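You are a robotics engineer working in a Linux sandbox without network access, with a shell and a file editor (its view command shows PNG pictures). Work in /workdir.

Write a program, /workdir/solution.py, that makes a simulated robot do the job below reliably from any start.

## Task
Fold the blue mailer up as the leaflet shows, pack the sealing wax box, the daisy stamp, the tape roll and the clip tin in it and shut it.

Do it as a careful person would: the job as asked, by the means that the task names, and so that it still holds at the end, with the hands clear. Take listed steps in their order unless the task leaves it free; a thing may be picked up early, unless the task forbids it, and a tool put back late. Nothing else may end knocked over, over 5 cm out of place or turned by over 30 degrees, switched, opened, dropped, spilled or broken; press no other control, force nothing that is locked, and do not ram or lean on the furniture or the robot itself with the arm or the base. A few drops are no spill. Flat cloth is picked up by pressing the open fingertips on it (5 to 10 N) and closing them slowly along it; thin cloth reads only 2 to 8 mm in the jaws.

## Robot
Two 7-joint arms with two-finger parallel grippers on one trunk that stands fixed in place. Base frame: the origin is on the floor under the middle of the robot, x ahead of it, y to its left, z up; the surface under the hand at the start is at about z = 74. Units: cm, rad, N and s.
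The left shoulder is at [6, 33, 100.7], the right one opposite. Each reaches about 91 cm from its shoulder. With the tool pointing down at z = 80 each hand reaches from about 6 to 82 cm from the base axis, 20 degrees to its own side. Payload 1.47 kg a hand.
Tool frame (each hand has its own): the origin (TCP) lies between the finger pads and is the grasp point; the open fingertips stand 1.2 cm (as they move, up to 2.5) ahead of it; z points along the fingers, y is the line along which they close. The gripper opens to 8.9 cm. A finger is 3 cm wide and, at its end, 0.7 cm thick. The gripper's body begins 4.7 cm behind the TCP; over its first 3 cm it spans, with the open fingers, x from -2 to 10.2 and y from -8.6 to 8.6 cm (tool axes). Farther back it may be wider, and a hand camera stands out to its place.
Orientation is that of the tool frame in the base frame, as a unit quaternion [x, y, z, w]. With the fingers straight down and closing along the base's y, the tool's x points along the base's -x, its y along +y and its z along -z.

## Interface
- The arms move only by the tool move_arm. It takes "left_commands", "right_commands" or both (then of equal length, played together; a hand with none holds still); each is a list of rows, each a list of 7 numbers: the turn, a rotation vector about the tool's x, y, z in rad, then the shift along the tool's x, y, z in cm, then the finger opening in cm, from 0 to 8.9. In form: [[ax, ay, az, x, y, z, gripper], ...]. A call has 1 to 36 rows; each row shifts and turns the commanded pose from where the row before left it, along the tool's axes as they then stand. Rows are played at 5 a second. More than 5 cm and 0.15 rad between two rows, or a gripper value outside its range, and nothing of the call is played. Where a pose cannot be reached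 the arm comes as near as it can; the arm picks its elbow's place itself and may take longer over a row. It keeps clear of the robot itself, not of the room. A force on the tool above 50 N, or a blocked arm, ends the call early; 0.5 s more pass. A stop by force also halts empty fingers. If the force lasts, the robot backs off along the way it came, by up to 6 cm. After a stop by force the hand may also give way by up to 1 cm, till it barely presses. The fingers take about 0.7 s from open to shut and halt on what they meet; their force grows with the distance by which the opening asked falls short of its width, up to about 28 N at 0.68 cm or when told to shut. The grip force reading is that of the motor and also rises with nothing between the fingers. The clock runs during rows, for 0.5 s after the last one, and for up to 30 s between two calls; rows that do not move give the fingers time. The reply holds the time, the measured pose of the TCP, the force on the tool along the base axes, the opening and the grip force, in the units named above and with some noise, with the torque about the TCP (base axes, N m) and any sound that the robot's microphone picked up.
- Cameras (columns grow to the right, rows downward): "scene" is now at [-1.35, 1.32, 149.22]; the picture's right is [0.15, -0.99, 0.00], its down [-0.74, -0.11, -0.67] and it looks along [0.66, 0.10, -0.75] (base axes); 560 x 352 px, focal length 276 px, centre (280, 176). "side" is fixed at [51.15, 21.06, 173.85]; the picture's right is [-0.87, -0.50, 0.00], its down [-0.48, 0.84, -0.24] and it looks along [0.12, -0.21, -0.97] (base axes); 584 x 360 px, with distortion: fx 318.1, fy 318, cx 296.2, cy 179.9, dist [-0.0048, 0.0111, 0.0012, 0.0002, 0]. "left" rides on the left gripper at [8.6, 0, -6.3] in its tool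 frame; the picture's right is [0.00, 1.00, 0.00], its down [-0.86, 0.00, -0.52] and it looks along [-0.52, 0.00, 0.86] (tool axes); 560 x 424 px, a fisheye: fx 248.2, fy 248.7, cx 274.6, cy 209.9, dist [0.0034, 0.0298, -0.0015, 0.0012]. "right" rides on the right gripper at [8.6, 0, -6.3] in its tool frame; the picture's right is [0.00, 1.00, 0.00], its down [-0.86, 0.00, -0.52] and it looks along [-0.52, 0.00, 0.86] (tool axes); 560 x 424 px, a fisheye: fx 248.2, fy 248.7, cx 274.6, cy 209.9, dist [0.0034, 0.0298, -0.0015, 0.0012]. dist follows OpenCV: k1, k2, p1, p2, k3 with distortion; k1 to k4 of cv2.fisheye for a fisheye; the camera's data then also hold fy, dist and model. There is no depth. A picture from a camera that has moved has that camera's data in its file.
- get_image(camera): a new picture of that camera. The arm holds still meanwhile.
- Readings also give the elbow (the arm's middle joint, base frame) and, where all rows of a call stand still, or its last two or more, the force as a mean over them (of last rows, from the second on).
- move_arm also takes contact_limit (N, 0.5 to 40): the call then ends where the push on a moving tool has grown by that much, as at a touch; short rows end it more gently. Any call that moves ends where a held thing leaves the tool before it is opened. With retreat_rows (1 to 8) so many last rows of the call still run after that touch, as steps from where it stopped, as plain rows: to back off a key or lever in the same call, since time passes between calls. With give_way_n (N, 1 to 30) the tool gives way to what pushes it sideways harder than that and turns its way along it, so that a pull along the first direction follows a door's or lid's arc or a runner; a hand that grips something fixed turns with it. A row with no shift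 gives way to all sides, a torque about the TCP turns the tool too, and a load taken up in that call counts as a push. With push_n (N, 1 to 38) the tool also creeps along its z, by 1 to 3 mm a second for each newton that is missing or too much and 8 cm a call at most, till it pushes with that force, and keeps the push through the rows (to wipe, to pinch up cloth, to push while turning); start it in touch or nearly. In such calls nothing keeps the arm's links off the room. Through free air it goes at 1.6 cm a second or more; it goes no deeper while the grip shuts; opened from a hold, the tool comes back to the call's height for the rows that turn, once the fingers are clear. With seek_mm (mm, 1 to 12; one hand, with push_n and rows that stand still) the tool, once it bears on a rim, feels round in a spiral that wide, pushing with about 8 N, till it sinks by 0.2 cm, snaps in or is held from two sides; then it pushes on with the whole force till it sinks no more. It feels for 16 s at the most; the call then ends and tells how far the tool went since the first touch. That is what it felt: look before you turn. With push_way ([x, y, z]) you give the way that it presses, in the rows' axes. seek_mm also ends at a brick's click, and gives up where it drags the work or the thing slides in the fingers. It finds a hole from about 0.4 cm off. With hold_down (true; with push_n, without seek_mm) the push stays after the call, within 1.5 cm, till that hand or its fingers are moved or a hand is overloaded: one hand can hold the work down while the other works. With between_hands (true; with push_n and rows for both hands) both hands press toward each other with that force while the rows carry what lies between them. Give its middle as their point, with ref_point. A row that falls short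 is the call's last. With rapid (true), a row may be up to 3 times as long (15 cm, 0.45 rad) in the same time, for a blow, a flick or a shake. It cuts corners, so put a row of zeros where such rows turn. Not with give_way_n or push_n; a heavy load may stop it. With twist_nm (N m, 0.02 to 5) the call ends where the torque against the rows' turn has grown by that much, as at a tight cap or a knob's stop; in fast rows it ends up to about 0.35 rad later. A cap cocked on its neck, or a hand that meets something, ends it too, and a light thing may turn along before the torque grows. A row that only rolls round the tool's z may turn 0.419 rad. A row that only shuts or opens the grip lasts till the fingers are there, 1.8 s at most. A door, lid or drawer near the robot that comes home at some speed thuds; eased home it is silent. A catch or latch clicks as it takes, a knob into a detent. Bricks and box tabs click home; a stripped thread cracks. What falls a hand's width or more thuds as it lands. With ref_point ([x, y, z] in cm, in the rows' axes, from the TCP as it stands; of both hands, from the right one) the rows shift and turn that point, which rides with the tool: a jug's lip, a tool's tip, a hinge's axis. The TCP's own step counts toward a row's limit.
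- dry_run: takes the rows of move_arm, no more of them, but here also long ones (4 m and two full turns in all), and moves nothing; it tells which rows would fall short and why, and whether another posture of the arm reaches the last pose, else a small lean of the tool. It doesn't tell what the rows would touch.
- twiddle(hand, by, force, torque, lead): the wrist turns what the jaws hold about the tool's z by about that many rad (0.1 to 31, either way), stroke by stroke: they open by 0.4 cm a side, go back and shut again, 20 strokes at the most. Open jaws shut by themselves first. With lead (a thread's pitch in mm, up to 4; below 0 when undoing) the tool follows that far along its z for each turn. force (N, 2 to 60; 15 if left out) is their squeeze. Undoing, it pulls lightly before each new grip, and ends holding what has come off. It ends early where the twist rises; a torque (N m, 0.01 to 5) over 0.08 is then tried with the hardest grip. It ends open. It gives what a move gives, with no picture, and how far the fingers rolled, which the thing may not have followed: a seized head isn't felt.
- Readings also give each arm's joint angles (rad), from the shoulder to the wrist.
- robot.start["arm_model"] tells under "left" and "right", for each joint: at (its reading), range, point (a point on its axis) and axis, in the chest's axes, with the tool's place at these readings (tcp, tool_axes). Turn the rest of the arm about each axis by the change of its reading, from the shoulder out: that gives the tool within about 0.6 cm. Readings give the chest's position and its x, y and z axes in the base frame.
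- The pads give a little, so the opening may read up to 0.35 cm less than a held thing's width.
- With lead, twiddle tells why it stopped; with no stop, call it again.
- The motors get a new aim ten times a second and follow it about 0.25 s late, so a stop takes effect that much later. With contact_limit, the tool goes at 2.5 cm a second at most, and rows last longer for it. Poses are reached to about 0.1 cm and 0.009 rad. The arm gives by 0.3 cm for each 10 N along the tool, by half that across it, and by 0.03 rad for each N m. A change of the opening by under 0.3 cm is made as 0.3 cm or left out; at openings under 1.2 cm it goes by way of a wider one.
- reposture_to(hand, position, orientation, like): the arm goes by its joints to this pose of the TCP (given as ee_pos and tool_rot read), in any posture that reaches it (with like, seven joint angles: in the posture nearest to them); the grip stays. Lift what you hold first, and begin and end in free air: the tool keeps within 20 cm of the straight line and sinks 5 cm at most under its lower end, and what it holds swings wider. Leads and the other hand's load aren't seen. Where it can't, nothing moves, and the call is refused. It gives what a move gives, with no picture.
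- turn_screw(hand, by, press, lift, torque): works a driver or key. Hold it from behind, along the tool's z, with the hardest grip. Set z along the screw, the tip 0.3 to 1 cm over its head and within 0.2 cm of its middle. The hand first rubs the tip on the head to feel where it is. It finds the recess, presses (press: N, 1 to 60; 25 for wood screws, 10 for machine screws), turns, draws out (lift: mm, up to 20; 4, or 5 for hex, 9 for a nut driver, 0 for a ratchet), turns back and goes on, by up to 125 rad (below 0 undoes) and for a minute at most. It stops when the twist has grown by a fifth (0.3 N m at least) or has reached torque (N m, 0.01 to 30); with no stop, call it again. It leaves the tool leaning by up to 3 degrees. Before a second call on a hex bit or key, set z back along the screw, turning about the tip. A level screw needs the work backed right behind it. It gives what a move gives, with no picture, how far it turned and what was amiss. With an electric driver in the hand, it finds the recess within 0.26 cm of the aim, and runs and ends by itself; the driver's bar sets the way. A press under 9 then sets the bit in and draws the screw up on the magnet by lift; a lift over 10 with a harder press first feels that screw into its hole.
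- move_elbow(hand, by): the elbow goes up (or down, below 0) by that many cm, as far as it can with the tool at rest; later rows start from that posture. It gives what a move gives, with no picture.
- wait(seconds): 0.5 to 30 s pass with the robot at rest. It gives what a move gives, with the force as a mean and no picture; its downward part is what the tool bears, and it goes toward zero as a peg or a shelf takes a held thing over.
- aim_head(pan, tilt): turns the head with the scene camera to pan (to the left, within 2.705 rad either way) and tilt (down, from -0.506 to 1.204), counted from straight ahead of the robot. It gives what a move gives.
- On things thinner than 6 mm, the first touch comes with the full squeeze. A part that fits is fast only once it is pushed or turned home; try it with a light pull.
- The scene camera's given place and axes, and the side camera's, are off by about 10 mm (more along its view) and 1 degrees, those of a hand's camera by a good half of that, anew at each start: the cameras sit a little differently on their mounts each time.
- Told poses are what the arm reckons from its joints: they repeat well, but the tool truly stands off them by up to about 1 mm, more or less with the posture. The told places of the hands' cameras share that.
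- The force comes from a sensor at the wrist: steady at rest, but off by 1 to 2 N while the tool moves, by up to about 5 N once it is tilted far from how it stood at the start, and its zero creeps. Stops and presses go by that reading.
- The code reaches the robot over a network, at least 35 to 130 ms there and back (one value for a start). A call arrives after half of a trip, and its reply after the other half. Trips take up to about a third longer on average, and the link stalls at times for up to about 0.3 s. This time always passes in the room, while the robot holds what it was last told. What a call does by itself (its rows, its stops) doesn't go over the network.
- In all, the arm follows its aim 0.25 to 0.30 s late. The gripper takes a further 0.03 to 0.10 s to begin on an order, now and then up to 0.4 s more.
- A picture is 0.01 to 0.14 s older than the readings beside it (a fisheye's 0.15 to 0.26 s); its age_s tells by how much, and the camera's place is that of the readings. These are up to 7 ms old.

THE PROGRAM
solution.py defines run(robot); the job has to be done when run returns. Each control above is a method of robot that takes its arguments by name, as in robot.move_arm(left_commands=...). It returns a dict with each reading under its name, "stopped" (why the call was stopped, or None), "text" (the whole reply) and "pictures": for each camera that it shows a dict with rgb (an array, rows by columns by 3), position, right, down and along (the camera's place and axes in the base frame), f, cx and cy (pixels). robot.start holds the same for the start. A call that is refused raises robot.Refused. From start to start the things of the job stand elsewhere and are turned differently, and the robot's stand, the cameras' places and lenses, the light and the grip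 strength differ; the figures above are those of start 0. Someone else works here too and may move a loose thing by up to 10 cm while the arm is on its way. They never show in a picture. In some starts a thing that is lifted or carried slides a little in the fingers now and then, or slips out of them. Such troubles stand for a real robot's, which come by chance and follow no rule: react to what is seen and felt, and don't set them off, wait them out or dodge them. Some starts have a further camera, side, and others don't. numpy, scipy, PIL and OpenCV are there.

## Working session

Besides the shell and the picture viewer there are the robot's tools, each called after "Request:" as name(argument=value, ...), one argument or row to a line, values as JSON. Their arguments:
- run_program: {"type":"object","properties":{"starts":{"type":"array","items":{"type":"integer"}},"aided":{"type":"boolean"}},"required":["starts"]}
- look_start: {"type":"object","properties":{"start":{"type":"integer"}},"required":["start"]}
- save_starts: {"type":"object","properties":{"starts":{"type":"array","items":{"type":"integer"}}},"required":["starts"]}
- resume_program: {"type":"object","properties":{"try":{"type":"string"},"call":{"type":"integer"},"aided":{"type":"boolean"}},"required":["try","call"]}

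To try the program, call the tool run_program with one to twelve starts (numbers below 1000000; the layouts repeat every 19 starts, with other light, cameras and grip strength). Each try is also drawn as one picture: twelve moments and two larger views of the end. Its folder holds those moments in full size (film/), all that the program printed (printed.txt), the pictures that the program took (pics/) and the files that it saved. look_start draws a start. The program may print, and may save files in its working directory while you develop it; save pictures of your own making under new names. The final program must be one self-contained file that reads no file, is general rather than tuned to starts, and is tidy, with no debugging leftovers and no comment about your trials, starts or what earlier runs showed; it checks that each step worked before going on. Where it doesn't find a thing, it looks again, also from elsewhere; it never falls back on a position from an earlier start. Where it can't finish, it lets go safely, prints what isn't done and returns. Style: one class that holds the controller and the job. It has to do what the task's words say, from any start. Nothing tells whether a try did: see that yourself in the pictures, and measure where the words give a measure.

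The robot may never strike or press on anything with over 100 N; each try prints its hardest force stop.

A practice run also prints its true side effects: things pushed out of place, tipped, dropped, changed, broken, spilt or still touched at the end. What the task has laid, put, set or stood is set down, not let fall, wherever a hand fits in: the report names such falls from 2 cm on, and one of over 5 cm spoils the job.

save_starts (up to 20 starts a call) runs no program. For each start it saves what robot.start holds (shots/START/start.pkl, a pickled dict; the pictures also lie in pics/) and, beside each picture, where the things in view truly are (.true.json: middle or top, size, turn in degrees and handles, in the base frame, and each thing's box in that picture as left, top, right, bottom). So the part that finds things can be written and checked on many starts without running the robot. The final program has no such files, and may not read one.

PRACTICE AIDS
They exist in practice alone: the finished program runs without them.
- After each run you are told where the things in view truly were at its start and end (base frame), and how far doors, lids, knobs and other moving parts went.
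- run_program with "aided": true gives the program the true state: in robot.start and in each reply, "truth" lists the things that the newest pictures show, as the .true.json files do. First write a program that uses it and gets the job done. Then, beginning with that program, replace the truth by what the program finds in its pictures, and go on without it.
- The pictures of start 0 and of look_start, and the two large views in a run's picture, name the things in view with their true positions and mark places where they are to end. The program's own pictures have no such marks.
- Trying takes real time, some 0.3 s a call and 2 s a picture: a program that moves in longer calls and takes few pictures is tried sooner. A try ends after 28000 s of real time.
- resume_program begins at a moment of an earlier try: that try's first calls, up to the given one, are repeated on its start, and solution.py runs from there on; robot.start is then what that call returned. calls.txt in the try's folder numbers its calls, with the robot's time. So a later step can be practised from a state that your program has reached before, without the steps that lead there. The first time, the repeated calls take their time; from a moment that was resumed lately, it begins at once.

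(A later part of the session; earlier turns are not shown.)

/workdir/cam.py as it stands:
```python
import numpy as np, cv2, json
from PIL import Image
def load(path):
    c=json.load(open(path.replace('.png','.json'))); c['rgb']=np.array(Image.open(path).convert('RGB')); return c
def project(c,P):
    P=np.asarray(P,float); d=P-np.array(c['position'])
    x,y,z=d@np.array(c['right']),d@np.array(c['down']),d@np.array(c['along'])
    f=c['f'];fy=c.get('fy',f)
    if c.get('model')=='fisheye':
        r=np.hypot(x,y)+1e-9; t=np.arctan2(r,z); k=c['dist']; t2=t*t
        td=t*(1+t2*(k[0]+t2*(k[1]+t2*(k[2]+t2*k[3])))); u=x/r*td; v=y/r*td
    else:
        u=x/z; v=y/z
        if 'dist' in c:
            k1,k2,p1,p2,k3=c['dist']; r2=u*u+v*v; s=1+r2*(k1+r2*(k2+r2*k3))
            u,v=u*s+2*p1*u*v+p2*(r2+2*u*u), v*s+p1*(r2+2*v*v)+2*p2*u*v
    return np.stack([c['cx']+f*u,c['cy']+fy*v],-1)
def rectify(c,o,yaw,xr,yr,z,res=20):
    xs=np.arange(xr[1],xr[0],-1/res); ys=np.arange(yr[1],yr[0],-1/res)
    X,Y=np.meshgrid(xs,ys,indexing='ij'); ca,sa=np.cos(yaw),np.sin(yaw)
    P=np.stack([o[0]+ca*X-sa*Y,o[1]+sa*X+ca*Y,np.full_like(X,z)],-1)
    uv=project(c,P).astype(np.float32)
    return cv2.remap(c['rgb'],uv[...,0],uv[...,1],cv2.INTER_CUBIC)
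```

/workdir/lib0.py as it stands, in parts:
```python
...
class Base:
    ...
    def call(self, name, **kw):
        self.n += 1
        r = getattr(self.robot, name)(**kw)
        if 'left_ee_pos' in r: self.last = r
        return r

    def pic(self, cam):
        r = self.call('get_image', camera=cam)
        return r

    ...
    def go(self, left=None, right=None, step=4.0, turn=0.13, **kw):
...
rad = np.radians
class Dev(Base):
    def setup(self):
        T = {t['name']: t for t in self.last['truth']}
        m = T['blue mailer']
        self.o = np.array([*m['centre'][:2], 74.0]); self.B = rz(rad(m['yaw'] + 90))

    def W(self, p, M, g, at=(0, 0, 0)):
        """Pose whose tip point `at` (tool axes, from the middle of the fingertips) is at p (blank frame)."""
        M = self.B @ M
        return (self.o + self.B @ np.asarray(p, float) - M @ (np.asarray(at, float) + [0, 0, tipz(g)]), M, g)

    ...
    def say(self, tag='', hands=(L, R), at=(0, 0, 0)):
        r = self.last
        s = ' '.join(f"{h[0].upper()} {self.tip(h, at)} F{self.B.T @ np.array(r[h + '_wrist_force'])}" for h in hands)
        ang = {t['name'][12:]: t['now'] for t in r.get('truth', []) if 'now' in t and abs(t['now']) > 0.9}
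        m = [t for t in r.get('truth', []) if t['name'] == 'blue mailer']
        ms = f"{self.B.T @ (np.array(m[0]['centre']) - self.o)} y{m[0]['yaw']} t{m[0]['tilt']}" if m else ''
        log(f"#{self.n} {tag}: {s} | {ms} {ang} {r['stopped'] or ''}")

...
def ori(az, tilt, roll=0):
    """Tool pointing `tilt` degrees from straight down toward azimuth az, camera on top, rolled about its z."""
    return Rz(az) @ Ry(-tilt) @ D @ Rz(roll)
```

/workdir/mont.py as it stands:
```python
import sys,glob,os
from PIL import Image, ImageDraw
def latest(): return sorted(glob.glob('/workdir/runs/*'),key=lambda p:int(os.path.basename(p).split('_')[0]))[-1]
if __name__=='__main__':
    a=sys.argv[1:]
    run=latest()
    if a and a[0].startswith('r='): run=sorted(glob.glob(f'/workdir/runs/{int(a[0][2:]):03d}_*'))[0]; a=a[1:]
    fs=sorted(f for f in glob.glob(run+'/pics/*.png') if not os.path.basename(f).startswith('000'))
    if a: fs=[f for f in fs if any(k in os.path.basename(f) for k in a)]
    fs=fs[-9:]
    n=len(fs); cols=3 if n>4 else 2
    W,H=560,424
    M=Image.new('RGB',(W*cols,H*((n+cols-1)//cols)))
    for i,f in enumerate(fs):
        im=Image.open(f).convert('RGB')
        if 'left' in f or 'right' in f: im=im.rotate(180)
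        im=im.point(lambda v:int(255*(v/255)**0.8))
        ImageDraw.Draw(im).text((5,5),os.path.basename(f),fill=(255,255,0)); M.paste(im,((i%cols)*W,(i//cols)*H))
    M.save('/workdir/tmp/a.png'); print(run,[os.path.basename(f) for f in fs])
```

Request:
run_program(
  starts=[0],
  aided=true,
)

```text
start 0: the program ran to its end; ended at 46 s after 18 calls; force stops 0; side effects: mailer is still touched; mailer front is still touched; mailer back is still touched; picture: runs/010_start0/film.png
truly, at the start (base frame, cm): blue mailer middle [58.6, 23.9, 74.1], turned -88.0 degrees; sealing wax box middle [76.2, -18.1, 75.4], turned -88.0 degrees; blue mailer inside top [59.0, 23.9, 74.2], turned -88.0 degrees; daisy stamp middle [67.2, -8.5, 75.5], turned 179.0 degrees; tape roll middle [75.1, -7.7, 75.4], turned -174.0 degrees; clip tin middle [68.3, -19.5, 75.4], turned -159.0 degrees; blue mailer front wall middle [50.1, 23.5, 74.1], turned to 0.0 degrees (shut 90.0, open 0.0); blue mailer right front ear middle [50.8, 12.2, 74.1], turned to -0.0 degrees (shut 90.0, open 0.0); blue mailer left front ear middle [49.8, 34.8, 74.1], turned to -0.0 degrees (shut 90.0, open 0.0); blue mailer right outer wall middle [59.1, 11.9, 74.1], turned to -0.0 degrees (shut 90.0, open 0.0); blue mailer left outer wall middle [58.0, 35.8, 74.1], turned to -0.0 degrees (shut 90.0, open 0.0); blue mailer right wall top middle [59.2, 8.8, 74.1], turned to 0.0 degrees (shut 90.0, open 0.0); blue mailer back wall middle [67.0, 24.2, 74.1], turned to -0.0 degrees (shut 90.0, open 0.0); blue mailer left wall top middle [57.9, 38.9, 74.1], turned to 0.0 degrees (shut 90.0, open 0.0); gift tray middle [71.8, -14.1, 74.6], turned -174.0 degrees; blue mailer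 right inner wall middle [59.3, 5.8, 74.1], turned to 0.0 degrees (shut 90.0, open 0.0)
truly, at the end (base frame, cm): blue mailer middle [59.0, 24.0, 74.1], turned -89.0 degrees; sealing wax box middle [76.2, -18.1, 75.4], turned -88.0 degrees; blue mailer inside top [59.4, 24.1, 74.2], turned -89.0 degrees; daisy stamp middle [67.2, -8.5, 75.5], turned 179.0 degrees; tape roll middle [75.1, -7.7, 75.4], turned -174.0 degrees; clip tin middle [68.3, -19.5, 75.4], turned -159.0 degrees; blue mailer front wall middle [52.6, 23.9, 76.8], turned to 73.5 degrees (shut 90.0, open 0.0); blue mailer back wall middle [67.5, 24.2, 74.1], turned to -0.0 degrees (shut 90.0, open 0.0); blue mailer right back ear middle [67.5, 12.9, 74.1], turned to 0.1 degrees (shut 90.0, open 0.0); blue mailer right outer wall middle [59.2, 12.1, 74.1], turned to 0.0 degrees (shut 90.0, open 0.0); blue mailer left front ear middle [52.4, 35.2, 76.7], turned to 0.0 degrees (shut 90.0, open 0.0); blue mailer right lid wing middle [76.2, 14.0, 74.1], turned to 0.1 degrees (shut 90.0, open 0.0); blue mailer lid middle [75.8, 24.4, 74.1], turned to 0.0 degrees (shut 90.0, open 0.0); blue mailer right wall top middle [59.3, 9.0, 74.1], turned to 0.0 degrees (shut 90.0, open 0.0); blue mailer right front ear middle [52.9, 12.6, 76.7], turned to 0.0 degrees (shut 90.0, open 0.0); blue mailer right inner wall middle [59.4, 6.0, 74.1], turned to -0.0 degrees (shut 90.0, open 0.0)
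truly, parts that move: blue mailer front wall turns from 90 (shut) to 0 (open) degrees: 0 at the start, 0 to 133.3 on the way, 73.5 at the end; blue mailer right front ear turns from 90 (shut) to 0 (open) degrees: -0 at the start, -0 to -0 on the way, 0 at the end; blue mailer left front ear turns from 90 (shut) to 0 (open) degrees: -0 at the start, -0 to -0 on the way, 0 at the end; blue mailer right outer wall turns from 90 (shut) to 0 (open) degrees: -0 at the start, -0 to -0 on the way, 0 at the end; blue mailer left outer wall turns from 90 (shut) to 0 (open) degrees: -0 at the start, -0 to 0.1 on the way, 0.1 at the end; blue mailer right wall top turns from 90 (shut) to 0 (open) degrees: 0 at the start, 0 to 0 on the way, 0 at the end; blue mailer back wall turns from 90 (shut) to 0 (open) degrees: -0 at the start, -0 to -0 on the way, -0 at the end; blue mailer left wall top turns from 90 (shut) to 0 (open) degrees: 0 at the start, 0 to 0 on the way, 0 at the end
```

```bash
cd /workdir; cat $(ls -d runs/* | tail -1)/log.txt
```

```text
#4 hold: L [-13.51   3.    11.49] F[0.61 0.18 0.5 ] R [ 7.28 -4.97  0.14] F[-4.65 -4.34 19.7 ] | [0.  0.  0.1] y-88.0 t0 {} 
#7 under: L [-10.89   2.03   0.64] F[-1.19  0.24 -1.2 ] | [ 0.1 -0.   0.1] y-88.0 t0 {'front wall': 10.5} 
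#8 at 90: L [-5.8   2.09  4.73] F[-1.67  0.86  0.6 ] | [0.4  0.09 0.1 ] y-89.0 t0 {'front wall': 83.6} 
#9 back: L [-9.67  2.05  2.26] F[ 0.5  -0.02  0.5 ] | [0.4  0.09 0.1 ] y-89.0 t0 {'front wall': 41.9} 
#10 at 110: L [-4.28  2.1   4.51] F[-1.5   0.15  0.9 ] | [0.4  0.09 0.1 ] y-89.0 t0 {'front wall': 103.1} 
#12 back: L [-8.7   2.12  3.58] F[ 0.5  -0.02  0.4 ] | [0.4  0.09 0.1 ] y-89.0 t0 {'front wall': 53.2} 
#13 at 125: L [-3.14  2.07  4.02] F[-0.68  0.72  1.5 ] | [0.4  0.09 0.1 ] y-89.0 t0 {'front wall': 118.6} 
#14 back: L [-7.78  2.02  4.24] F[ 0.09 -0.2   0.3 ] | [0.4  0.09 0.1 ] y-89.0 t0 {'front wall': 61.6} 
#15 at 140: L [-2.32  2.03  3.28] F[-0.29  0.21  2.2 ] | [0.4  0.09 0.1 ] y-89.0 t0 {'front wall': 133.3} 
#17 back: L [-6.64  2.03  4.67] F[-0.1  0.   0.6] | [0.4  0.09 0.1 ] y-89.0 t0 {'front wall': 73.5} 
```

```bash
cd /workdir
python3 -c "import mujoco" ; pip list 2>/dev/null | wc -l; pip list 2>/dev/null | tr -s ' ' | tr '\n' ';' | cut -c1-600
cat > exp.py <<'E'
def run(robot):
    b = Dev(robot); b.setup()
    H = ori(80,50)
    b.go(left=b.W([-8,0,20],ori(-90,0),0), right=([55,-20,100],ori(90,0),4))
    b.go(left=b.W([-12.5,3,4],ori(0,0),0,(1.5,0,0)), right=b.W([6,-5,10],H,6))
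    b.go(right=b.W([6,-5,1.0],H,6,(-1.5,0,0)))
    b.go(right=[b.W([6,-5,-1.6],H,6,(-1.5,0,0))]*2, step=0.5); b.say('hold', at=(-1.5,0,0))
    b.pic('left')
    at=(1.5,0,0)
    def P(a, r=4.6, t=None):
        if t is None: t=max(0,min(35,a,175-a))
        o=0.12
        return b.W([-5.6-r*np.cos(rad(a))-o*np.sin(rad(a)),3,0.1+r*np.sin(rad(a))-o*np.cos(rad(a))],ori(0,t),0,at)
    M=ori(0,0)
    b.go(left=[b.W([-12.2,3,0.5],M,0,at), b.W([-12.2,3,-0.15],M,0,at), b.W([-10.7,3,-0.15],M,0,at)],step=0.6); b.say('edge',(L,),at)
    b.go(left=[P(a,np.interp(a,[0,25,50],[5.15,5.15,4.6])) for a in range(2,31,4)]); b.say('30',(L,),at)
    b.go(left=[P(a,np.interp(a,[0,25,50],[5.15,5.15,4.6])) for a in range(35,91,5)]); b.say('90',(L,),at)
    b.go(left=[P(a) for a in range(95,166,5)]+[P(165)]); b.say('165',(L,),at)
    b.go(left=[P(a) for a in range(165,59,-15)]+[P(60)]); b.say('back',(L,),at)
    b.go(left=[P(a) for a in range(75,181,7)]+[P(182)]*2); b.say('182',(L,),at)
    b.go(left=[P(a) for a in range(165,59,-15)]+[P(60)]); b.say('back',(L,),at)
    b.go(left=[P(a) for a in range(75,181,7)]+[P(182,3.3)]+[b.W([-2.4,3,-0.3],M,0,at)]*15); b.say('hard',(L,),at)
    b.go(left=[P(a) for a in range(165,59,-15)]+[P(60)]); b.say('back',(L,),at)
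    b.call('wait',seconds=20); b.say('later',(L,),at)
    at=(-1.5,0,0)
    b.go(left=[b.W([-9,3,8],M,0,at),b.W([-3,3,8],M,0,at),b.W([-3,3,4.5],M,0,at)])
    def Q(a,r=4.5): return b.W([-5.6-r*np.cos(rad(a)),3,0.2+r*np.sin(rad(a))],M,0,at)
    for a in (45,3):
        b.go(left=[Q(x) for x in np.arange(110,a-1,-8)]+[Q(a)]*2); b.say(f'rev {a}',(L,),at)
        b.go(left=[Q(x) for x in np.arange(a,121,15)]+[Q(120)]*2); b.say(f'back',(L,),at)
E
cat lib0.py exp.py > solution.py
```

```text
0
```

Request:
run_program(
  starts=[7,12,28,35],
  aided=true,
)

```text
start 7: the program ran to its end; ended at 78 s after 20 calls; force stops 0; side effects: mailer is still touched; mailer back is still touched; picture: runs/011_start7/film.png
truly, at the start (base frame, cm): blue mailer middle [60.6, 13.0, 74.1], turned -75.0 degrees; sealing wax box middle [69.7, -21.1, 75.4], turned 11.0 degrees; blue mailer inside top [61.0, 13.1, 74.2], turned -75.0 degrees; daisy stamp middle [61.7, -31.6, 75.5], turned -82.0 degrees; tape roll middle [59.6, -23.9, 75.4], turned -75.0 degrees; clip tin middle [72.3, -28.7, 75.4], turned -60.0 degrees; gift tray middle [66.4, -26.2, 74.6], turned -75.0 degrees; blue mailer front wall middle [52.5, 10.8, 74.1], turned to 0.0 degrees (shut 90.0, open 0.0); blue mailer left front ear middle [49.7, 21.7, 74.1], turned to -0.0 degrees (shut 90.0, open 0.0); blue mailer right front ear middle [55.5, -0.1, 74.1], turned to -0.0 degrees (shut 90.0, open 0.0); blue mailer left outer wall middle [57.5, 24.5, 74.1], turned to -0.0 degrees (shut 90.0, open 0.0); blue mailer left wall top middle [56.7, 27.5, 74.1], turned to 0.0 degrees (shut 90.0, open 0.0); blue mailer right inner wall middle [65.3, -4.5, 74.1], turned to 0.0 degrees (shut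 90.0, open 0.0); blue mailer left inner wall middle [55.9, 30.4, 74.1], turned to 0.0 degrees (shut 90.0, open 0.0); blue mailer right wall top middle [64.5, -1.5, 74.1], turned to 0.0 degrees (shut 90.0, open 0.0); blue mailer right outer wall middle [63.7, 1.4, 74.1], turned to -0.0 degrees (shut 90.0, open 0.0)
truly, at the end (base frame, cm): blue mailer middle [61.0, 13.2, 74.1], turned -76.0 degrees; sealing wax box middle [69.7, -21.1, 75.4], turned 11.0 degrees; blue mailer inside top [61.4, 13.3, 74.2], turned -76.0 degrees; daisy stamp middle [61.7, -31.6, 75.5], turned -82.0 degrees; tape roll middle [59.6, -23.9, 75.4], turned -75.0 degrees; clip tin middle [72.3, -28.7, 75.4], turned -60.0 degrees; blue mailer back wall middle [69.2, 15.3, 74.1], turned to -0.0 degrees (shut 90.0, open 0.0); blue mailer right back ear middle [71.8, 4.3, 74.1], turned to 0.0 degrees (shut 90.0, open 0.0); blue mailer right outer wall middle [64.0, 1.6, 74.1], turned to 0.0 degrees (shut 90.0, open 0.0); blue mailer front wall middle [52.9, 11.1, 74.1], turned to 0.0 degrees (shut 90.0, open 0.0); blue mailer left outer wall middle [58.1, 24.8, 74.1], turned to 0.0 degrees (shut 90.0, open 0.0); blue mailer right wall top middle [64.7, -1.4, 74.1], turned to -0.0 degrees (shut 90.0, open 0.0); blue mailer left front ear middle [50.2, 22.1, 74.1], turned to 0.0 degrees (shut 90.0, open 0.0); blue mailer lid middle [77.3, 17.3, 74.1], turned to 0.0 degrees (shut 90.0, open 0.0); blue mailer right lid wing middle [80.0, 7.3, 74.1], turned to 0.0 degrees (shut 90.0, open 0.0); blue mailer left wall top middle [57.3, 27.7, 74.1], turned to -0.0 degrees (shut 90.0, open 0.0)
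truly, parts that move: blue mailer front wall turns from 90 (shut) to 0 (open) degrees: 0 at the start, 0 to 0.1 on the way, 0 at the end; blue mailer left front ear turns from 90 (shut) to 0 (open) degrees: -0 at the start, -0 to -0 on the way, 0 at the end; blue mailer right front ear turns from 90 (shut) to 0 (open) degrees: -0 at the start, -0 to -0 on the way, 0 at the end; blue mailer left outer wall turns from 90 (shut) to 0 (open) degrees: -0 at the start, -0 to -0 on the way, 0 at the end; blue mailer left wall top turns from 90 (shut) to 0 (open) degrees: 0 at the start, 0 to 0 on the way, -0 at the end; blue mailer right inner wall turns from 90 (shut) to 0 (open) degrees: 0 at the start, 0 to 0 on the way, -0 at the end; blue mailer left inner wall turns from 90 (shut) to 0 (open) degrees: 0 at the start, 0 to 0 on the way, 0 at the end; blue mailer right wall top turns from 90 (shut) to 0 (open) degrees: 0 at the start, 0 to 0 on the way, -0 at the end

start 12: the program ran to its end; ended at 79 s after 20 calls; force stops 0; side effects: mailer is still touched; mailer back is still touched; picture: runs/011_start12/film.png
truly, at the start (base frame, cm): blue mailer middle [59.0, 17.5, 74.1], turned -72.0 degrees; sealing wax box middle [56.3, -18.9, 75.4], turned 168.0 degrees; blue mailer inside top [59.4, 17.7, 74.2], turned -72.0 degrees; daisy stamp middle [67.8, -12.3, 75.5], turned 75.0 degrees; tape roll middle [66.7, -20.3, 75.4], turned 82.0 degrees; clip tin middle [56.9, -10.9, 75.4], turned 97.0 degrees; gift tray middle [61.3, -15.5, 74.6], turned 82.0 degrees; blue mailer front wall middle [51.0, 14.9, 74.1], turned to 0.0 degrees (shut 90.0, open 0.0); blue mailer left front ear middle [47.6, 25.7, 74.1], turned to -0.0 degrees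 (shut 90.0, open 0.0); blue mailer right front ear middle [54.6, 4.2, 74.1], turned to -0.0 degrees (shut 90.0, open 0.0); blue mailer left outer wall middle [55.3, 28.9, 74.1], turned to -0.0 degrees (shut 90.0, open 0.0); blue mailer right inner wall middle [64.6, 0.4, 74.1], turned to 0.0 degrees (shut 90.0, open 0.0); blue mailer left wall top middle [54.3, 31.8, 74.1], turned to 0.0 degrees (shut 90.0, open 0.0); blue mailer right wall top middle [63.7, 3.3, 74.1], turned to 0.0 degrees (shut 90.0, open 0.0); blue mailer right outer wall middle [62.7, 6.2, 74.1], turned to -0.0 degrees (shut 90.0, open 0.0); blue mailer left inner wall middle [53.4, 34.7, 74.1], turned to 0.0 degrees (shut 90.0, open 0.0)
truly, at the end (base frame, cm): blue mailer middle [59.5, 17.9, 74.1], turned -73.0 degrees; sealing wax box middle [56.3, -18.9, 75.4], turned 168.0 degrees; blue mailer inside top [59.8, 18.0, 74.2], turned -73.0 degrees; daisy stamp middle [67.8, -12.3, 75.5], turned 75.0 degrees; tape roll middle [66.7, -20.3, 75.4], turned 82.0 degrees; clip tin middle [56.9, -10.9, 75.4], turned 97.0 degrees; blue mailer back wall middle [67.5, 20.3, 74.1], turned to -0.0 degrees (shut 90.0, open 0.0); blue mailer right back ear middle [70.7, 9.5, 74.1], turned to 0.1 degrees (shut 90.0, open 0.0); blue mailer right outer wall middle [63.0, 6.4, 74.1], turned to 0.0 degrees (shut 90.0, open 0.0); blue mailer front wall middle [51.4, 15.4, 74.1], turned to 0.0 degrees (shut 90.0, open 0.0); blue mailer left outer wall middle [55.9, 29.3, 74.1], turned to 0.0 degrees (shut 90.0, open 0.0); blue mailer right wall top middle [63.9, 3.5, 74.1], turned to -0.0 degrees (shut 90.0, open 0.0); blue mailer left front ear middle [48.2, 26.2, 74.1], turned to 0.0 degrees (shut 90.0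, open 0.0); blue mailer right lid wing middle [78.7, 12.9, 74.1], turned to 0.0 degrees (shut 90.0, open 0.0); blue mailer lid middle [75.5, 22.8, 74.1], turned to 0.0 degrees (shut 90.0, open 0.0); blue mailer left wall top middle [55.0, 32.2, 74.1], turned to -0.0 degrees (shut 90.0, open 0.0)
truly, parts that move: blue mailer front wall turns from 90 (shut) to 0 (open) degrees: 0 at the start, 0 to 0 on the way, 0 at the end; blue mailer left front ear turns from 90 (shut) to 0 (open) degrees: -0 at the start, -0 to -0 on the way, 0 at the end; blue mailer right front ear turns from 90 (shut) to 0 (open) degrees: -0 at the start, -0 to -0 on the way, 0 at the end; blue mailer left outer wall turns from 90 (shut) to 0 (open) degrees: -0 at the start, -0 to -0 on the way, 0 at the end; blue mailer right inner wall turns from 90 (shut) to 0 (open) degrees: 0 at the start, 0 to 0 on the way, -0 at the end; blue mailer left wall top turns from 90 (shut) to 0 (open) degrees: 0 at the start, 0 to 0 on the way, -0 at the end; blue mailer right wall top turns from 90 (shut) to 0 (open) degrees: 0 at the start, 0 to 0 on the way, -0 at the end; blue mailer right outer wall turns from 90 (shut) to 0 (open) degrees: -0 at the start, -0 to -0 on the way, 0 at the end

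start 28: the program ran to its end; ended at 76 s after 20 calls; force stops 0; side effects: mailer is still touched; mailer back is still touched; picture: runs/011_start28/film.png
truly, at the start (base frame, cm): blue mailer middle [61.1, 18.6, 74.1], turned -93.0 degrees; sealing wax box middle [70.1, -20.5, 75.4], turned -77.0 degrees; blue mailer inside top [61.5, 18.6, 74.2], turned -93.0 degrees; daisy stamp middle [59.4, -12.8, 75.5], turned -170.0 degrees; tape roll middle [67.0, -10.4, 75.4], turned -163.0 degrees; clip tin middle [62.6, -23.3, 75.4], turned -148.0 degrees; blue mailer front wall middle [52.7, 19.1, 74.1], turned to 0.0 degrees (shut 90.0, open 0.0); blue mailer right front ear middle [52.2, 7.8, 74.1], turned to -0.0 degrees (shut 90.0, open 0.0); blue mailer left front ear middle [53.5, 30.4, 74.1], turned to -0.0 degrees (shut 90.0, open 0.0); gift tray middle [65.0, -17.3, 74.6], turned -163.0 degrees; blue mailer right inner wall middle [60.0, 0.6, 74.1], turned to 0.0 degrees (shut 90.0, open 0.0); blue mailer right outer wall middle [60.4, 6.7, 74.1], turned to -0.0 degrees (shut 90.0, open 0.0); blue mailer left outer wall middle [61.8, 30.6, 74.1], turned to -0.0 degrees (shut 90.0, open 0.0); blue mailer right wall top middle [60.2, 3.6, 74.1], turned to 0.0 degrees (shut 90.0, open 0.0); blue mailer left wall top middle [62.0, 33.6, 74.1], turned to 0.0 degrees (shut 90.0, open 0.0); blue mailer left inner wall middle [62.2, 36.7, 74.1], turned to 0.0 degrees (shut 90.0, open 0.0)
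truly, at the end (base frame, cm): blue mailer middle [61.5, 18.8, 74.1], turned -94.0 degrees; sealing wax box middle [70.1, -20.5, 75.4], turned -77.0 degrees; blue mailer inside top [61.9, 18.7, 74.2], turned -94.0 degrees; daisy stamp middle [59.4, -12.8, 75.5], turned -170.0 degrees; tape roll middle [67.0, -10.4, 75.4], turned -163.0 degrees; clip tin middle [62.6, -23.3, 75.4], turned -148.0 degrees; blue mailer back wall middle [70.0, 18.2, 74.1], turned to -0.0 degrees (shut 90.0, open 0.0); blue mailer right back ear middle [69.0, 6.9, 74.1], turned to 0.0 degrees (shut 90.0, open 0.0); blue mailer right outer wall middle [60.7, 6.8, 74.1], turned to 0.0 degrees (shut 90.0, open 0.0); blue mailer front wall middle [53.1, 19.4, 74.1], turned to 0.3 degrees (shut 90.0, open 0.0); blue mailer right wall top middle [60.5, 3.8, 74.1], turned to -0.0 degrees (shut 90.0, open 0.0); blue mailer left outer wall middle [62.4, 30.7, 74.1], turned to -0.0 degrees (shut 90.0, open 0.0); blue mailer left front ear middle [54.0, 30.6, 74.1], turned to 0.0 degrees (shut 90.0, open 0.0); blue mailer right lid wing middle [77.7, 7.2, 74.1], turned to 0.0 degrees (shut 90.0, open 0.0); blue mailer lid middle [78.3, 17.6, 74.1], turned to 0.0 degrees (shut 90.0, open 0.0); blue mailer right inner wall middle [60.2, 0.7, 74.1], turned to -0.0 degrees (shut 90.0, open 0.0)
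truly, parts that move: blue mailer front wall turns from 90 (shut) to 0 (open) degrees: 0 at the start, 0 to 0.4 on the way, 0.3 at the end; blue mailer right front ear turns from 90 (shut) to 0 (open) degrees: -0 at the start, -0 to -0 on the way, 0 at the end; blue mailer left front ear turns from 90 (shut) to 0 (open) degrees: -0 at the start, -0 to -0 on the way, 0 at the end; blue mailer right inner wall turns from 90 (shut) to 0 (open) degrees: 0 at the start, 0 to 0 on the way, -0 at the end; blue mailer right outer wall turns from 90 (shut) to 0 (open) degrees: -0 at the start, -0 to -0 on the way, 0 at the end; blue mailer left outer wall turns from 90 (shut) to 0 (open) degrees: -0 at the start, -0 to -0 on the way, -0 at the end; blue mailer right wall top turns from 90 (shut) to 0 (open) degrees: 0 at the start, 0 to 0 on the way, -0 at the end; blue mailer left wall top turns from 90 (shut) to 0 (open) degrees: 0 at the start, 0 to 0 on the way, -0 at the end

start 35: the program ran to its end; ended at 80 s after 20 calls; force stops 0; side effects: mailer is still touched; mailer back is still touched; picture: runs/011_start35/film.png
truly, at the start (base frame, cm): blue mailer middle [59.2, 17.1, 74.1], turned -72.0 degrees; sealing wax box middle [71.5, -12.0, 75.4], turned 0.0 degrees; blue mailer inside top [59.6, 17.3, 74.2], turned -72.0 degrees; daisy stamp middle [61.7, -20.8, 75.5], turned -93.0 degrees; tape roll middle [61.1, -12.8, 75.4], turned -86.0 degrees; clip tin middle [72.6, -19.9, 75.4], turned -71.0 degrees; blue mailer left front ear middle [47.8, 25.2, 74.1], turned to -0.0 degrees (shut 90.0, open 0.0); blue mailer front wall middle [51.2, 14.5, 74.1], turned to 0.0 degrees (shut 90.0, open 0.0); gift tray middle [67.4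, -16.3, 74.6], turned -86.0 degrees; blue mailer left outer wall middle [55.4, 28.5, 74.1], turned to -0.0 degrees (shut 90.0, open 0.0); blue mailer left wall top middle [54.4, 31.4, 74.1], turned to 0.0 degrees (shut 90.0, open 0.0); blue mailer right front ear middle [54.9, 3.8, 74.1], turned to -0.0 degrees (shut 90.0, open 0.0); blue mailer left inner wall middle [53.5, 34.3, 74.1], turned to 0.0 degrees (shut 90.0, open 0.0); blue mailer right outer wall middle [63.0, 5.8, 74.1], turned to -0.0 degrees (shut 90.0, open 0.0); blue mailer left back ear middle [63.5, 30.5, 74.1], turned to 0.0 degrees (shut 90.0, open 0.0); blue mailer right inner wall middle [64.9, 0.0, 74.1], turned to 0.0 degrees (shut 90.0, open 0.0)
truly, at the end (base frame, cm): blue mailer middle [59.7, 17.4, 74.1], turned -73.0 degrees; sealing wax box middle [71.5, -12.0, 75.4], turned 0.0 degrees; blue mailer inside top [60.0, 17.5, 74.2], turned -73.0 degrees; daisy stamp middle [61.7, -20.8, 75.5], turned -93.0 degrees; tape roll middle [61.1, -12.8, 75.4], turned -86.0 degrees; clip tin middle [72.6, -19.9, 75.4], turned -71.0 degrees; blue mailer back wall middle [67.7, 19.9, 74.1], turned to -0.0 degrees (shut 90.0, open 0.0); blue mailer right back ear middle [70.9, 9.1, 74.1], turned to 0.0 degrees (shut 90.0, open 0.0); blue mailer front wall middle [51.6, 14.9, 74.3], turned to 4.8 degrees (shut 90.0, open 0.0); blue mailer right outer wall middle [63.2, 6.0, 74.1], turned to 0.0 degrees (shut 90.0, open 0.0); blue mailer left outer wall middle [56.1, 28.8, 74.1], turned to 0.0 degrees (shut 90.0, open 0.0); blue mailer right wall top middle [64.1, 3.0, 74.1], turned to -0.0 degrees (shut 90.0, open 0.0); blue mailer left front ear middle [48.4, 25.7, 74.3], turned to 0.0 degrees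 (shut 90.0, open 0.0); blue mailer lid middle [75.7, 22.4, 74.1], turned to 0.0 degrees (shut 90.0, open 0.0); blue mailer right lid wing middle [78.9, 12.5, 74.1], turned to 0.0 degrees (shut 90.0, open 0.0); blue mailer left wall top middle [55.2, 31.7, 74.1], turned to -0.0 degrees (shut 90.0, open 0.0)
truly, parts that move: blue mailer left front ear turns from 90 (shut) to 0 (open) degrees: -0 at the start, -0 to -0 on the way, 0 at the end; blue mailer front wall turns from 90 (shut) to 0 (open) degrees: 0 at the start, 0 to 5.6 on the way, 4.8 at the end; blue mailer left outer wall turns from 90 (shut) to 0 (open) degrees: -0 at the start, -0 to -0 on the way, 0 at the end; blue mailer left wall top turns from 90 (shut) to 0 (open) degrees: 0 at the start, 0 to 0 on the way, -0 at the end; blue mailer right front ear turns from 90 (shut) to 0 (open) degrees: -0 at the start, -0 to -0 on the way, 0 at the end; blue mailer left inner wall turns from 90 (shut) to 0 (open) degrees: 0 at the start, 0 to 0 on the way, 0 at the end; blue mailer right outer wall turns from 90 (shut) to 0 (open) degrees: -0 at the start, -0 to -0 on the way, 0 at the end; blue mailer left back ear turns from 90 (shut) to 0 (open) degrees: 0 at the start, 0 to 0 on the way, 0 at the end
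```

```bash
cd /workdir; for d in $(ls -d runs/* | tail -4); do echo $d; cut -c1-170 $d/log.txt; done
```

```text
runs/011_start12
#4 hold: L [-15.53   3.06   3.99] F[0.19 0.25 0.2 ] R [ 6.21 -4.9   0.15] F[-7.23 -1.86 20.2 ] | [0.13 0.06 0.1 ] y-72.0 t0 {} 
#6 edge: L [-10.95   3.08  -0.18] F[-4.5   1.04  1.1 ] | [0.35 0.1  0.1 ] y-72.0 t0 {} 
#7 30: L [-9.99  3.06  2.52] F[-0.25  0.19 -0.4 ] | [0.47 0.16 0.1 ] y-73.0 t0 {} 
#8 90: L [-5.74  3.    4.69] F[-0.41  0.34 -0.9 ] | [0.47 0.16 0.1 ] y-73.0 t0 {} 
#9 165: L [-1.25  3.07  1.4 ] F[0.22 0.03 0.2 ] | [0.47 0.16 0.1 ] y-73.0 t0 {} 
#10 back: L [-8.02  3.04  4.06] F[-0.29  0.41 -0.7 ] | [0.47 0.16 0.1 ] y-73.0 t0 {} 
#11 182: L [-1.09  2.97  0.2 ] F[-1.56  1.03  3.6 ] | [0.47 0.16 0.1 ] y-73.0 t0 {} 
#12 back: L [-7.99  3.09  4.  ] F[-0.29  0.09 -0.7 ] | [0.47 0.16 0.1 ] y-73.0 t0 {} 
#13 hard: L [-2.14  2.94  0.21] F[0.52 1.93 9.1 ] | [0.47 0.16 0.1 ] y-73.0 t0 {} 
#14 back: L [-8.05  3.01  4.04] F[-0.57  0.5  -0.6 ] | [0.47 0.16 0.1 ] y-73.0 t0 {} 
#15 later: L [-8.03  2.99  4.05] F[-0.48  0.47 -0.7 ] | [0.47 0.16 0.1 ] y-73.0 t0 {} 
#17 rev 45: L [-8.77  3.05  3.4 ] F[0.32 0.   0.1 ] | [0.47 0.16 0.1 ] y-73.0 t0 {} 
#18 back: L [-3.38  3.01  4.02] F[0.35 0.1  0.2 ] | [0.5  0.26 0.1 ] y-73.0 t0 {} 
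#19 rev 3: L [-10.12   3.01   0.42] F[ 0.38  0.19 -0.1 ] | [0.6  0.23 0.1 ] y-73.0 t0 {} 
#20 back: L [-3.35  3.03  4.08] F[0.44 0.07 0.4 ] | [0.6  0.23 0.1 ] y-73.0 t0 {} 
runs/011_start28
#4 hold: L [-15.6    3.04   3.95] F[ 0.11 -0.19  0.3 ] R [ 6.18 -4.86  0.23] F[-4.72 -5.45 20.3 ] | [0.09 0.11 0.1 ] y-93.0 t0 {} 
#6 edge: L [-11.04   3.    -0.01] F[-7.02  0.13  7.7 ] | [0.19 0.11 0.1 ] y-94.0 t0 {} 
#7 30: L [-10.04   3.01   2.49] F[-0.32  0.28 -0.1 ] | [0.39 0.12 0.1 ] y-94.0 t0 {} 
#8 90: L [-5.73  2.96  4.6 ] F[-0.02  0.3   0.1 ] | [0.39 0.12 0.1 ] y-94.0 t0 {} 
#9 165: L [-1.23  3.07  1.32] F[ 0.01 -0.2   0.  ] | [0.39 0.12 0.1 ] y-94.0 t0 {} 
#10 back: L [-8.1   3.03  3.98] F[0.29 0.12 0.  ] | [0.39 0.12 0.1 ] y-94.0 t0 {} 
#11 182: L [-0.94  3.05  0.19] F[-0.9   0.05  2.6 ] | [0.39 0.12 0.1 ] y-94.0 t0 {} 
#12 back: L [-8.05  3.02  3.97] F[0.8  0.04 0.2 ] | [0.39 0.12 0.1 ] y-94.0 t0 {} 
#13 hard: L [-2.14  3.04  0.19] F[2.37 0.62 7.4 ] | [0.39 0.12 0.1 ] y-94.0 t0 {} 
#14 back: L [-8.05  3.08  3.91] F[ 0.4  -0.08  0.  ] | [0.39 0.12 0.1 ] y-94.0 t0 {} 
#15 later: L [-8.07  3.04  3.95] F[ 0.29  0.12 -0.1 ] | [0.39 0.22 0.1 ] y-94.0 t0 {} 
#17 rev 45: L [-8.83  3.    3.35] F[ 0.81 -0.26  0.1 ] | [0.39 0.22 0.1 ] y-94.0 t0 {} 
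#18 back: L [-3.36  2.96  4.04] F[0.19 0.21 0.  ] | [0.39 0.22 0.1 ] y-94.0 t0 {} 
#19 rev 3: L [-10.11   3.02   0.38] F[-0.19 -0.11  0.1 ] | [0.39 0.22 0.1 ] y-94.0 t0 {} 
#20 back: L [-3.37  2.97  4.06] F[ 0.32 -0.28 -0.2 ] | [0.39 0.22 0.1 ] y-94.0 t0 {} 
runs/011_start35
#4 hold: L [-15.52   3.05   3.99] F[-0.1   0.03 -0.1 ] R [ 6.12 -4.85  0.07] F[-4.67 -1.74 18.3 ] | [0.13 0.06 0.1 ] y-72.0 t0 {} 
#6 edge: L [-10.98   3.11  -0.29] F[-4.25  1.17  1.1 ] | [0.25 0.13 0.1 ] y-72.0 t0 {} 
#7 30: L [-10.     3.11   2.43] F[ 0.41 -0.34  0.6 ] | [0.47 0.16 0.1 ] y-73.0 t0 {'front wall': 5.6} 
#8 90: L [-5.71  3.03  4.58] F[ 0.41 -0.34  0.7 ] | [0.47 0.16 0.1 ] y-73.0 t0 {'front wall': 5.6} 
#9 165: L [-1.17  3.05  1.3 ] F[0.13 0.06 0.  ] | [0.47 0.16 0.1 ] y-73.0 t0 {'front wall': 5.6} 
#10 back: L [-8.07  2.96  3.89] F[ 0.64 -0.63  0.8 ] | [0.47 0.16 0.1 ] y-73.0 t0 {'front wall': 5.6} 
#11 182: L [-0.95  2.89  0.19] F[-0.89  0.5   4.6 ] | [0.47 0.16 0.1 ] y-73.0 t0 {'front wall': 5.6} 
#12 back: L [-8.02  2.99  3.87] F[ 0.45 -0.57  0.7 ] | [0.47 0.16 0.1 ] y-73.0 t0 {'front wall': 5.6} 
#13 hard: L [-2.    2.91  0.23] F[3.06 1.   8.2 ] | [0.47 0.16 0.1 ] y-73.0 t0 {'front wall': 5.6} 
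#14 back: L [-8.01  3.03  3.94] F[ 0.38 -0.44  0.6 ] | [0.47 0.16 0.1 ] y-73.0 t0 {'front wall': 5.6} 
#15 later: L [-7.99  3.04  3.93] F[ 0.32 -0.31  0.6 ] | [0.47 0.16 0.1 ] y-73.0 t0 {'front wall': 5.6} 
#17 rev 45: L [-8.8   2.99  3.34] F[-0.25  0.19  0.1 ] | [0.57 0.13 0.1 ] y-73.0 t0 {'front wall': 5.6} 
#18 back: L [-3.33  2.91  3.96] F[-0.38  0.12  0.1 ] | [0.57 0.13 0.1 ] y-73.0 t0 {'front wall': 5.6} 
#19 rev 3: L [-10.09   3.     0.34] F[-0.19 -0.57  0.9 ] | [0.57 0.13 0.1 ] y-73.0 t0 {'front wall': 1.6} 
#20 back: L [-3.28  2.93  4.05] F[-0.38  0.12  0.2 ] | [0.57 0.13 0.1 ] y-73.0 t0 {'front wall': 4.8} 
runs/011_start7
#4 hold: L [-15.53   3.     4.1 ] F[ 0.   0.  -0.2] R [ 6.22 -4.95  0.1 ] F[-5.41 -2.8  19.9 ] | [ 0.1  -0.03  0.1 ] y-75.0 t0 {} 
#6 edge: L [-11.03   2.97   0.03] F[-6.    0.78  4.3 ] | [0.32 0.02 0.1 ] y-75.0 t0 {} 
#7 30: L [-10.04   3.     2.6 ] F[-0.14 -0.9  -0.4 ] | [0.44 0.09 0.1 ] y-76.0 t0 {} 
#8 90: L [-5.74  2.95  4.79] F[-0.18 -0.68 -0.4 ] | [0.44 0.09 0.1 ] y-76.0 t0 {} 
#9 165: L [-1.26  3.    1.49] F[-0.3  -0.33 -0.2 ] | [0.44 0.09 0.1 ] y-76.0 t0 {} 
#10 back: L [-8.01  3.05  4.15] F[ 0.04 -0.63 -0.4 ] | [0.44 0.09 0.1 ] y-76.0 t0 {} 
#11 182: L [-1.02  2.98  0.24] F[0.03 0.1  1.4 ] | [0.44 0.09 0.1 ] y-76.0 t0 {} 
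#12 back: L [-8.02  3.05  4.09] F[-0.01 -0.41 -0.4 ] | [0.44 0.09 0.1 ] y-76.0 t0 {} 
#13 hard: L [-2.17  2.92  0.22] F[1.71 0.99 6.5 ] | [0.44 0.09 0.1 ] y-76.0 t0 {} 
#14 back: L [-8.03  3.06  4.15] F[ 0.33 -0.71 -0.4 ] | [0.44 0.09 0.1 ] y-76.0 t0 {} 
#15 later: L [-8.02  3.07  4.13] F[ 0.45 -0.64 -0.4 ] | [0.44 0.09 0.1 ] y-76.0 t0 {} 
#17 rev 45: L [-8.79  3.04  3.48] F[ 0.1  -0.03  0.  ] | [0.44 0.09 0.1 ] y-76.0 t0 {} 
#18 back: L [-3.36  3.03  4.13] F[-0.19  0.05  0.  ] | [0.44 0.09 0.1 ] y-76.0 t0 {} 
#19 rev 3: L [-10.07   3.05   0.51] F[ 0.32  0.02 -0.2 ] | [0.44 0.09 0.1 ] y-76.0 t0 {} 
#20 back: L [-3.32  3.04  4.19] F[-0.1   0.03 -0.3 ] | [0.44 0.09 0.1 ] y-76.0 t0 {} 
```

```bash
cd /workdir
cat > tmp/top.py <<'E'
import sys; sys.path.insert(0,'/workdir')
from cam import *
ims=[]
for s in range(19):
    c=load(f'shots/{s}/pics/000_scene.png')
    im=rectify(c,(0,0),0,(35,115),(-55,75),74,2.6).copy()
    for x in range(40,115,10):
        for y in range(-50,75,10):
            cv2.circle(im,(int((75-y)*2.6),int((115-x)*2.6)),1,(255,0,0) if x==50 or y==0 else (0,255,0),-1)
    cv2.putText(im,str(s),(3,14),0,0.5,(255,255,0)); ims.append(im)
ims.append(ims[0]*0)
Image.fromarray(np.vstack([np.hstack(ims[i:i+5]) for i in range(0,20,5)])).save('tmp/a.png')
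E
python3 tmp/top.py
```

```text
(no output)
```

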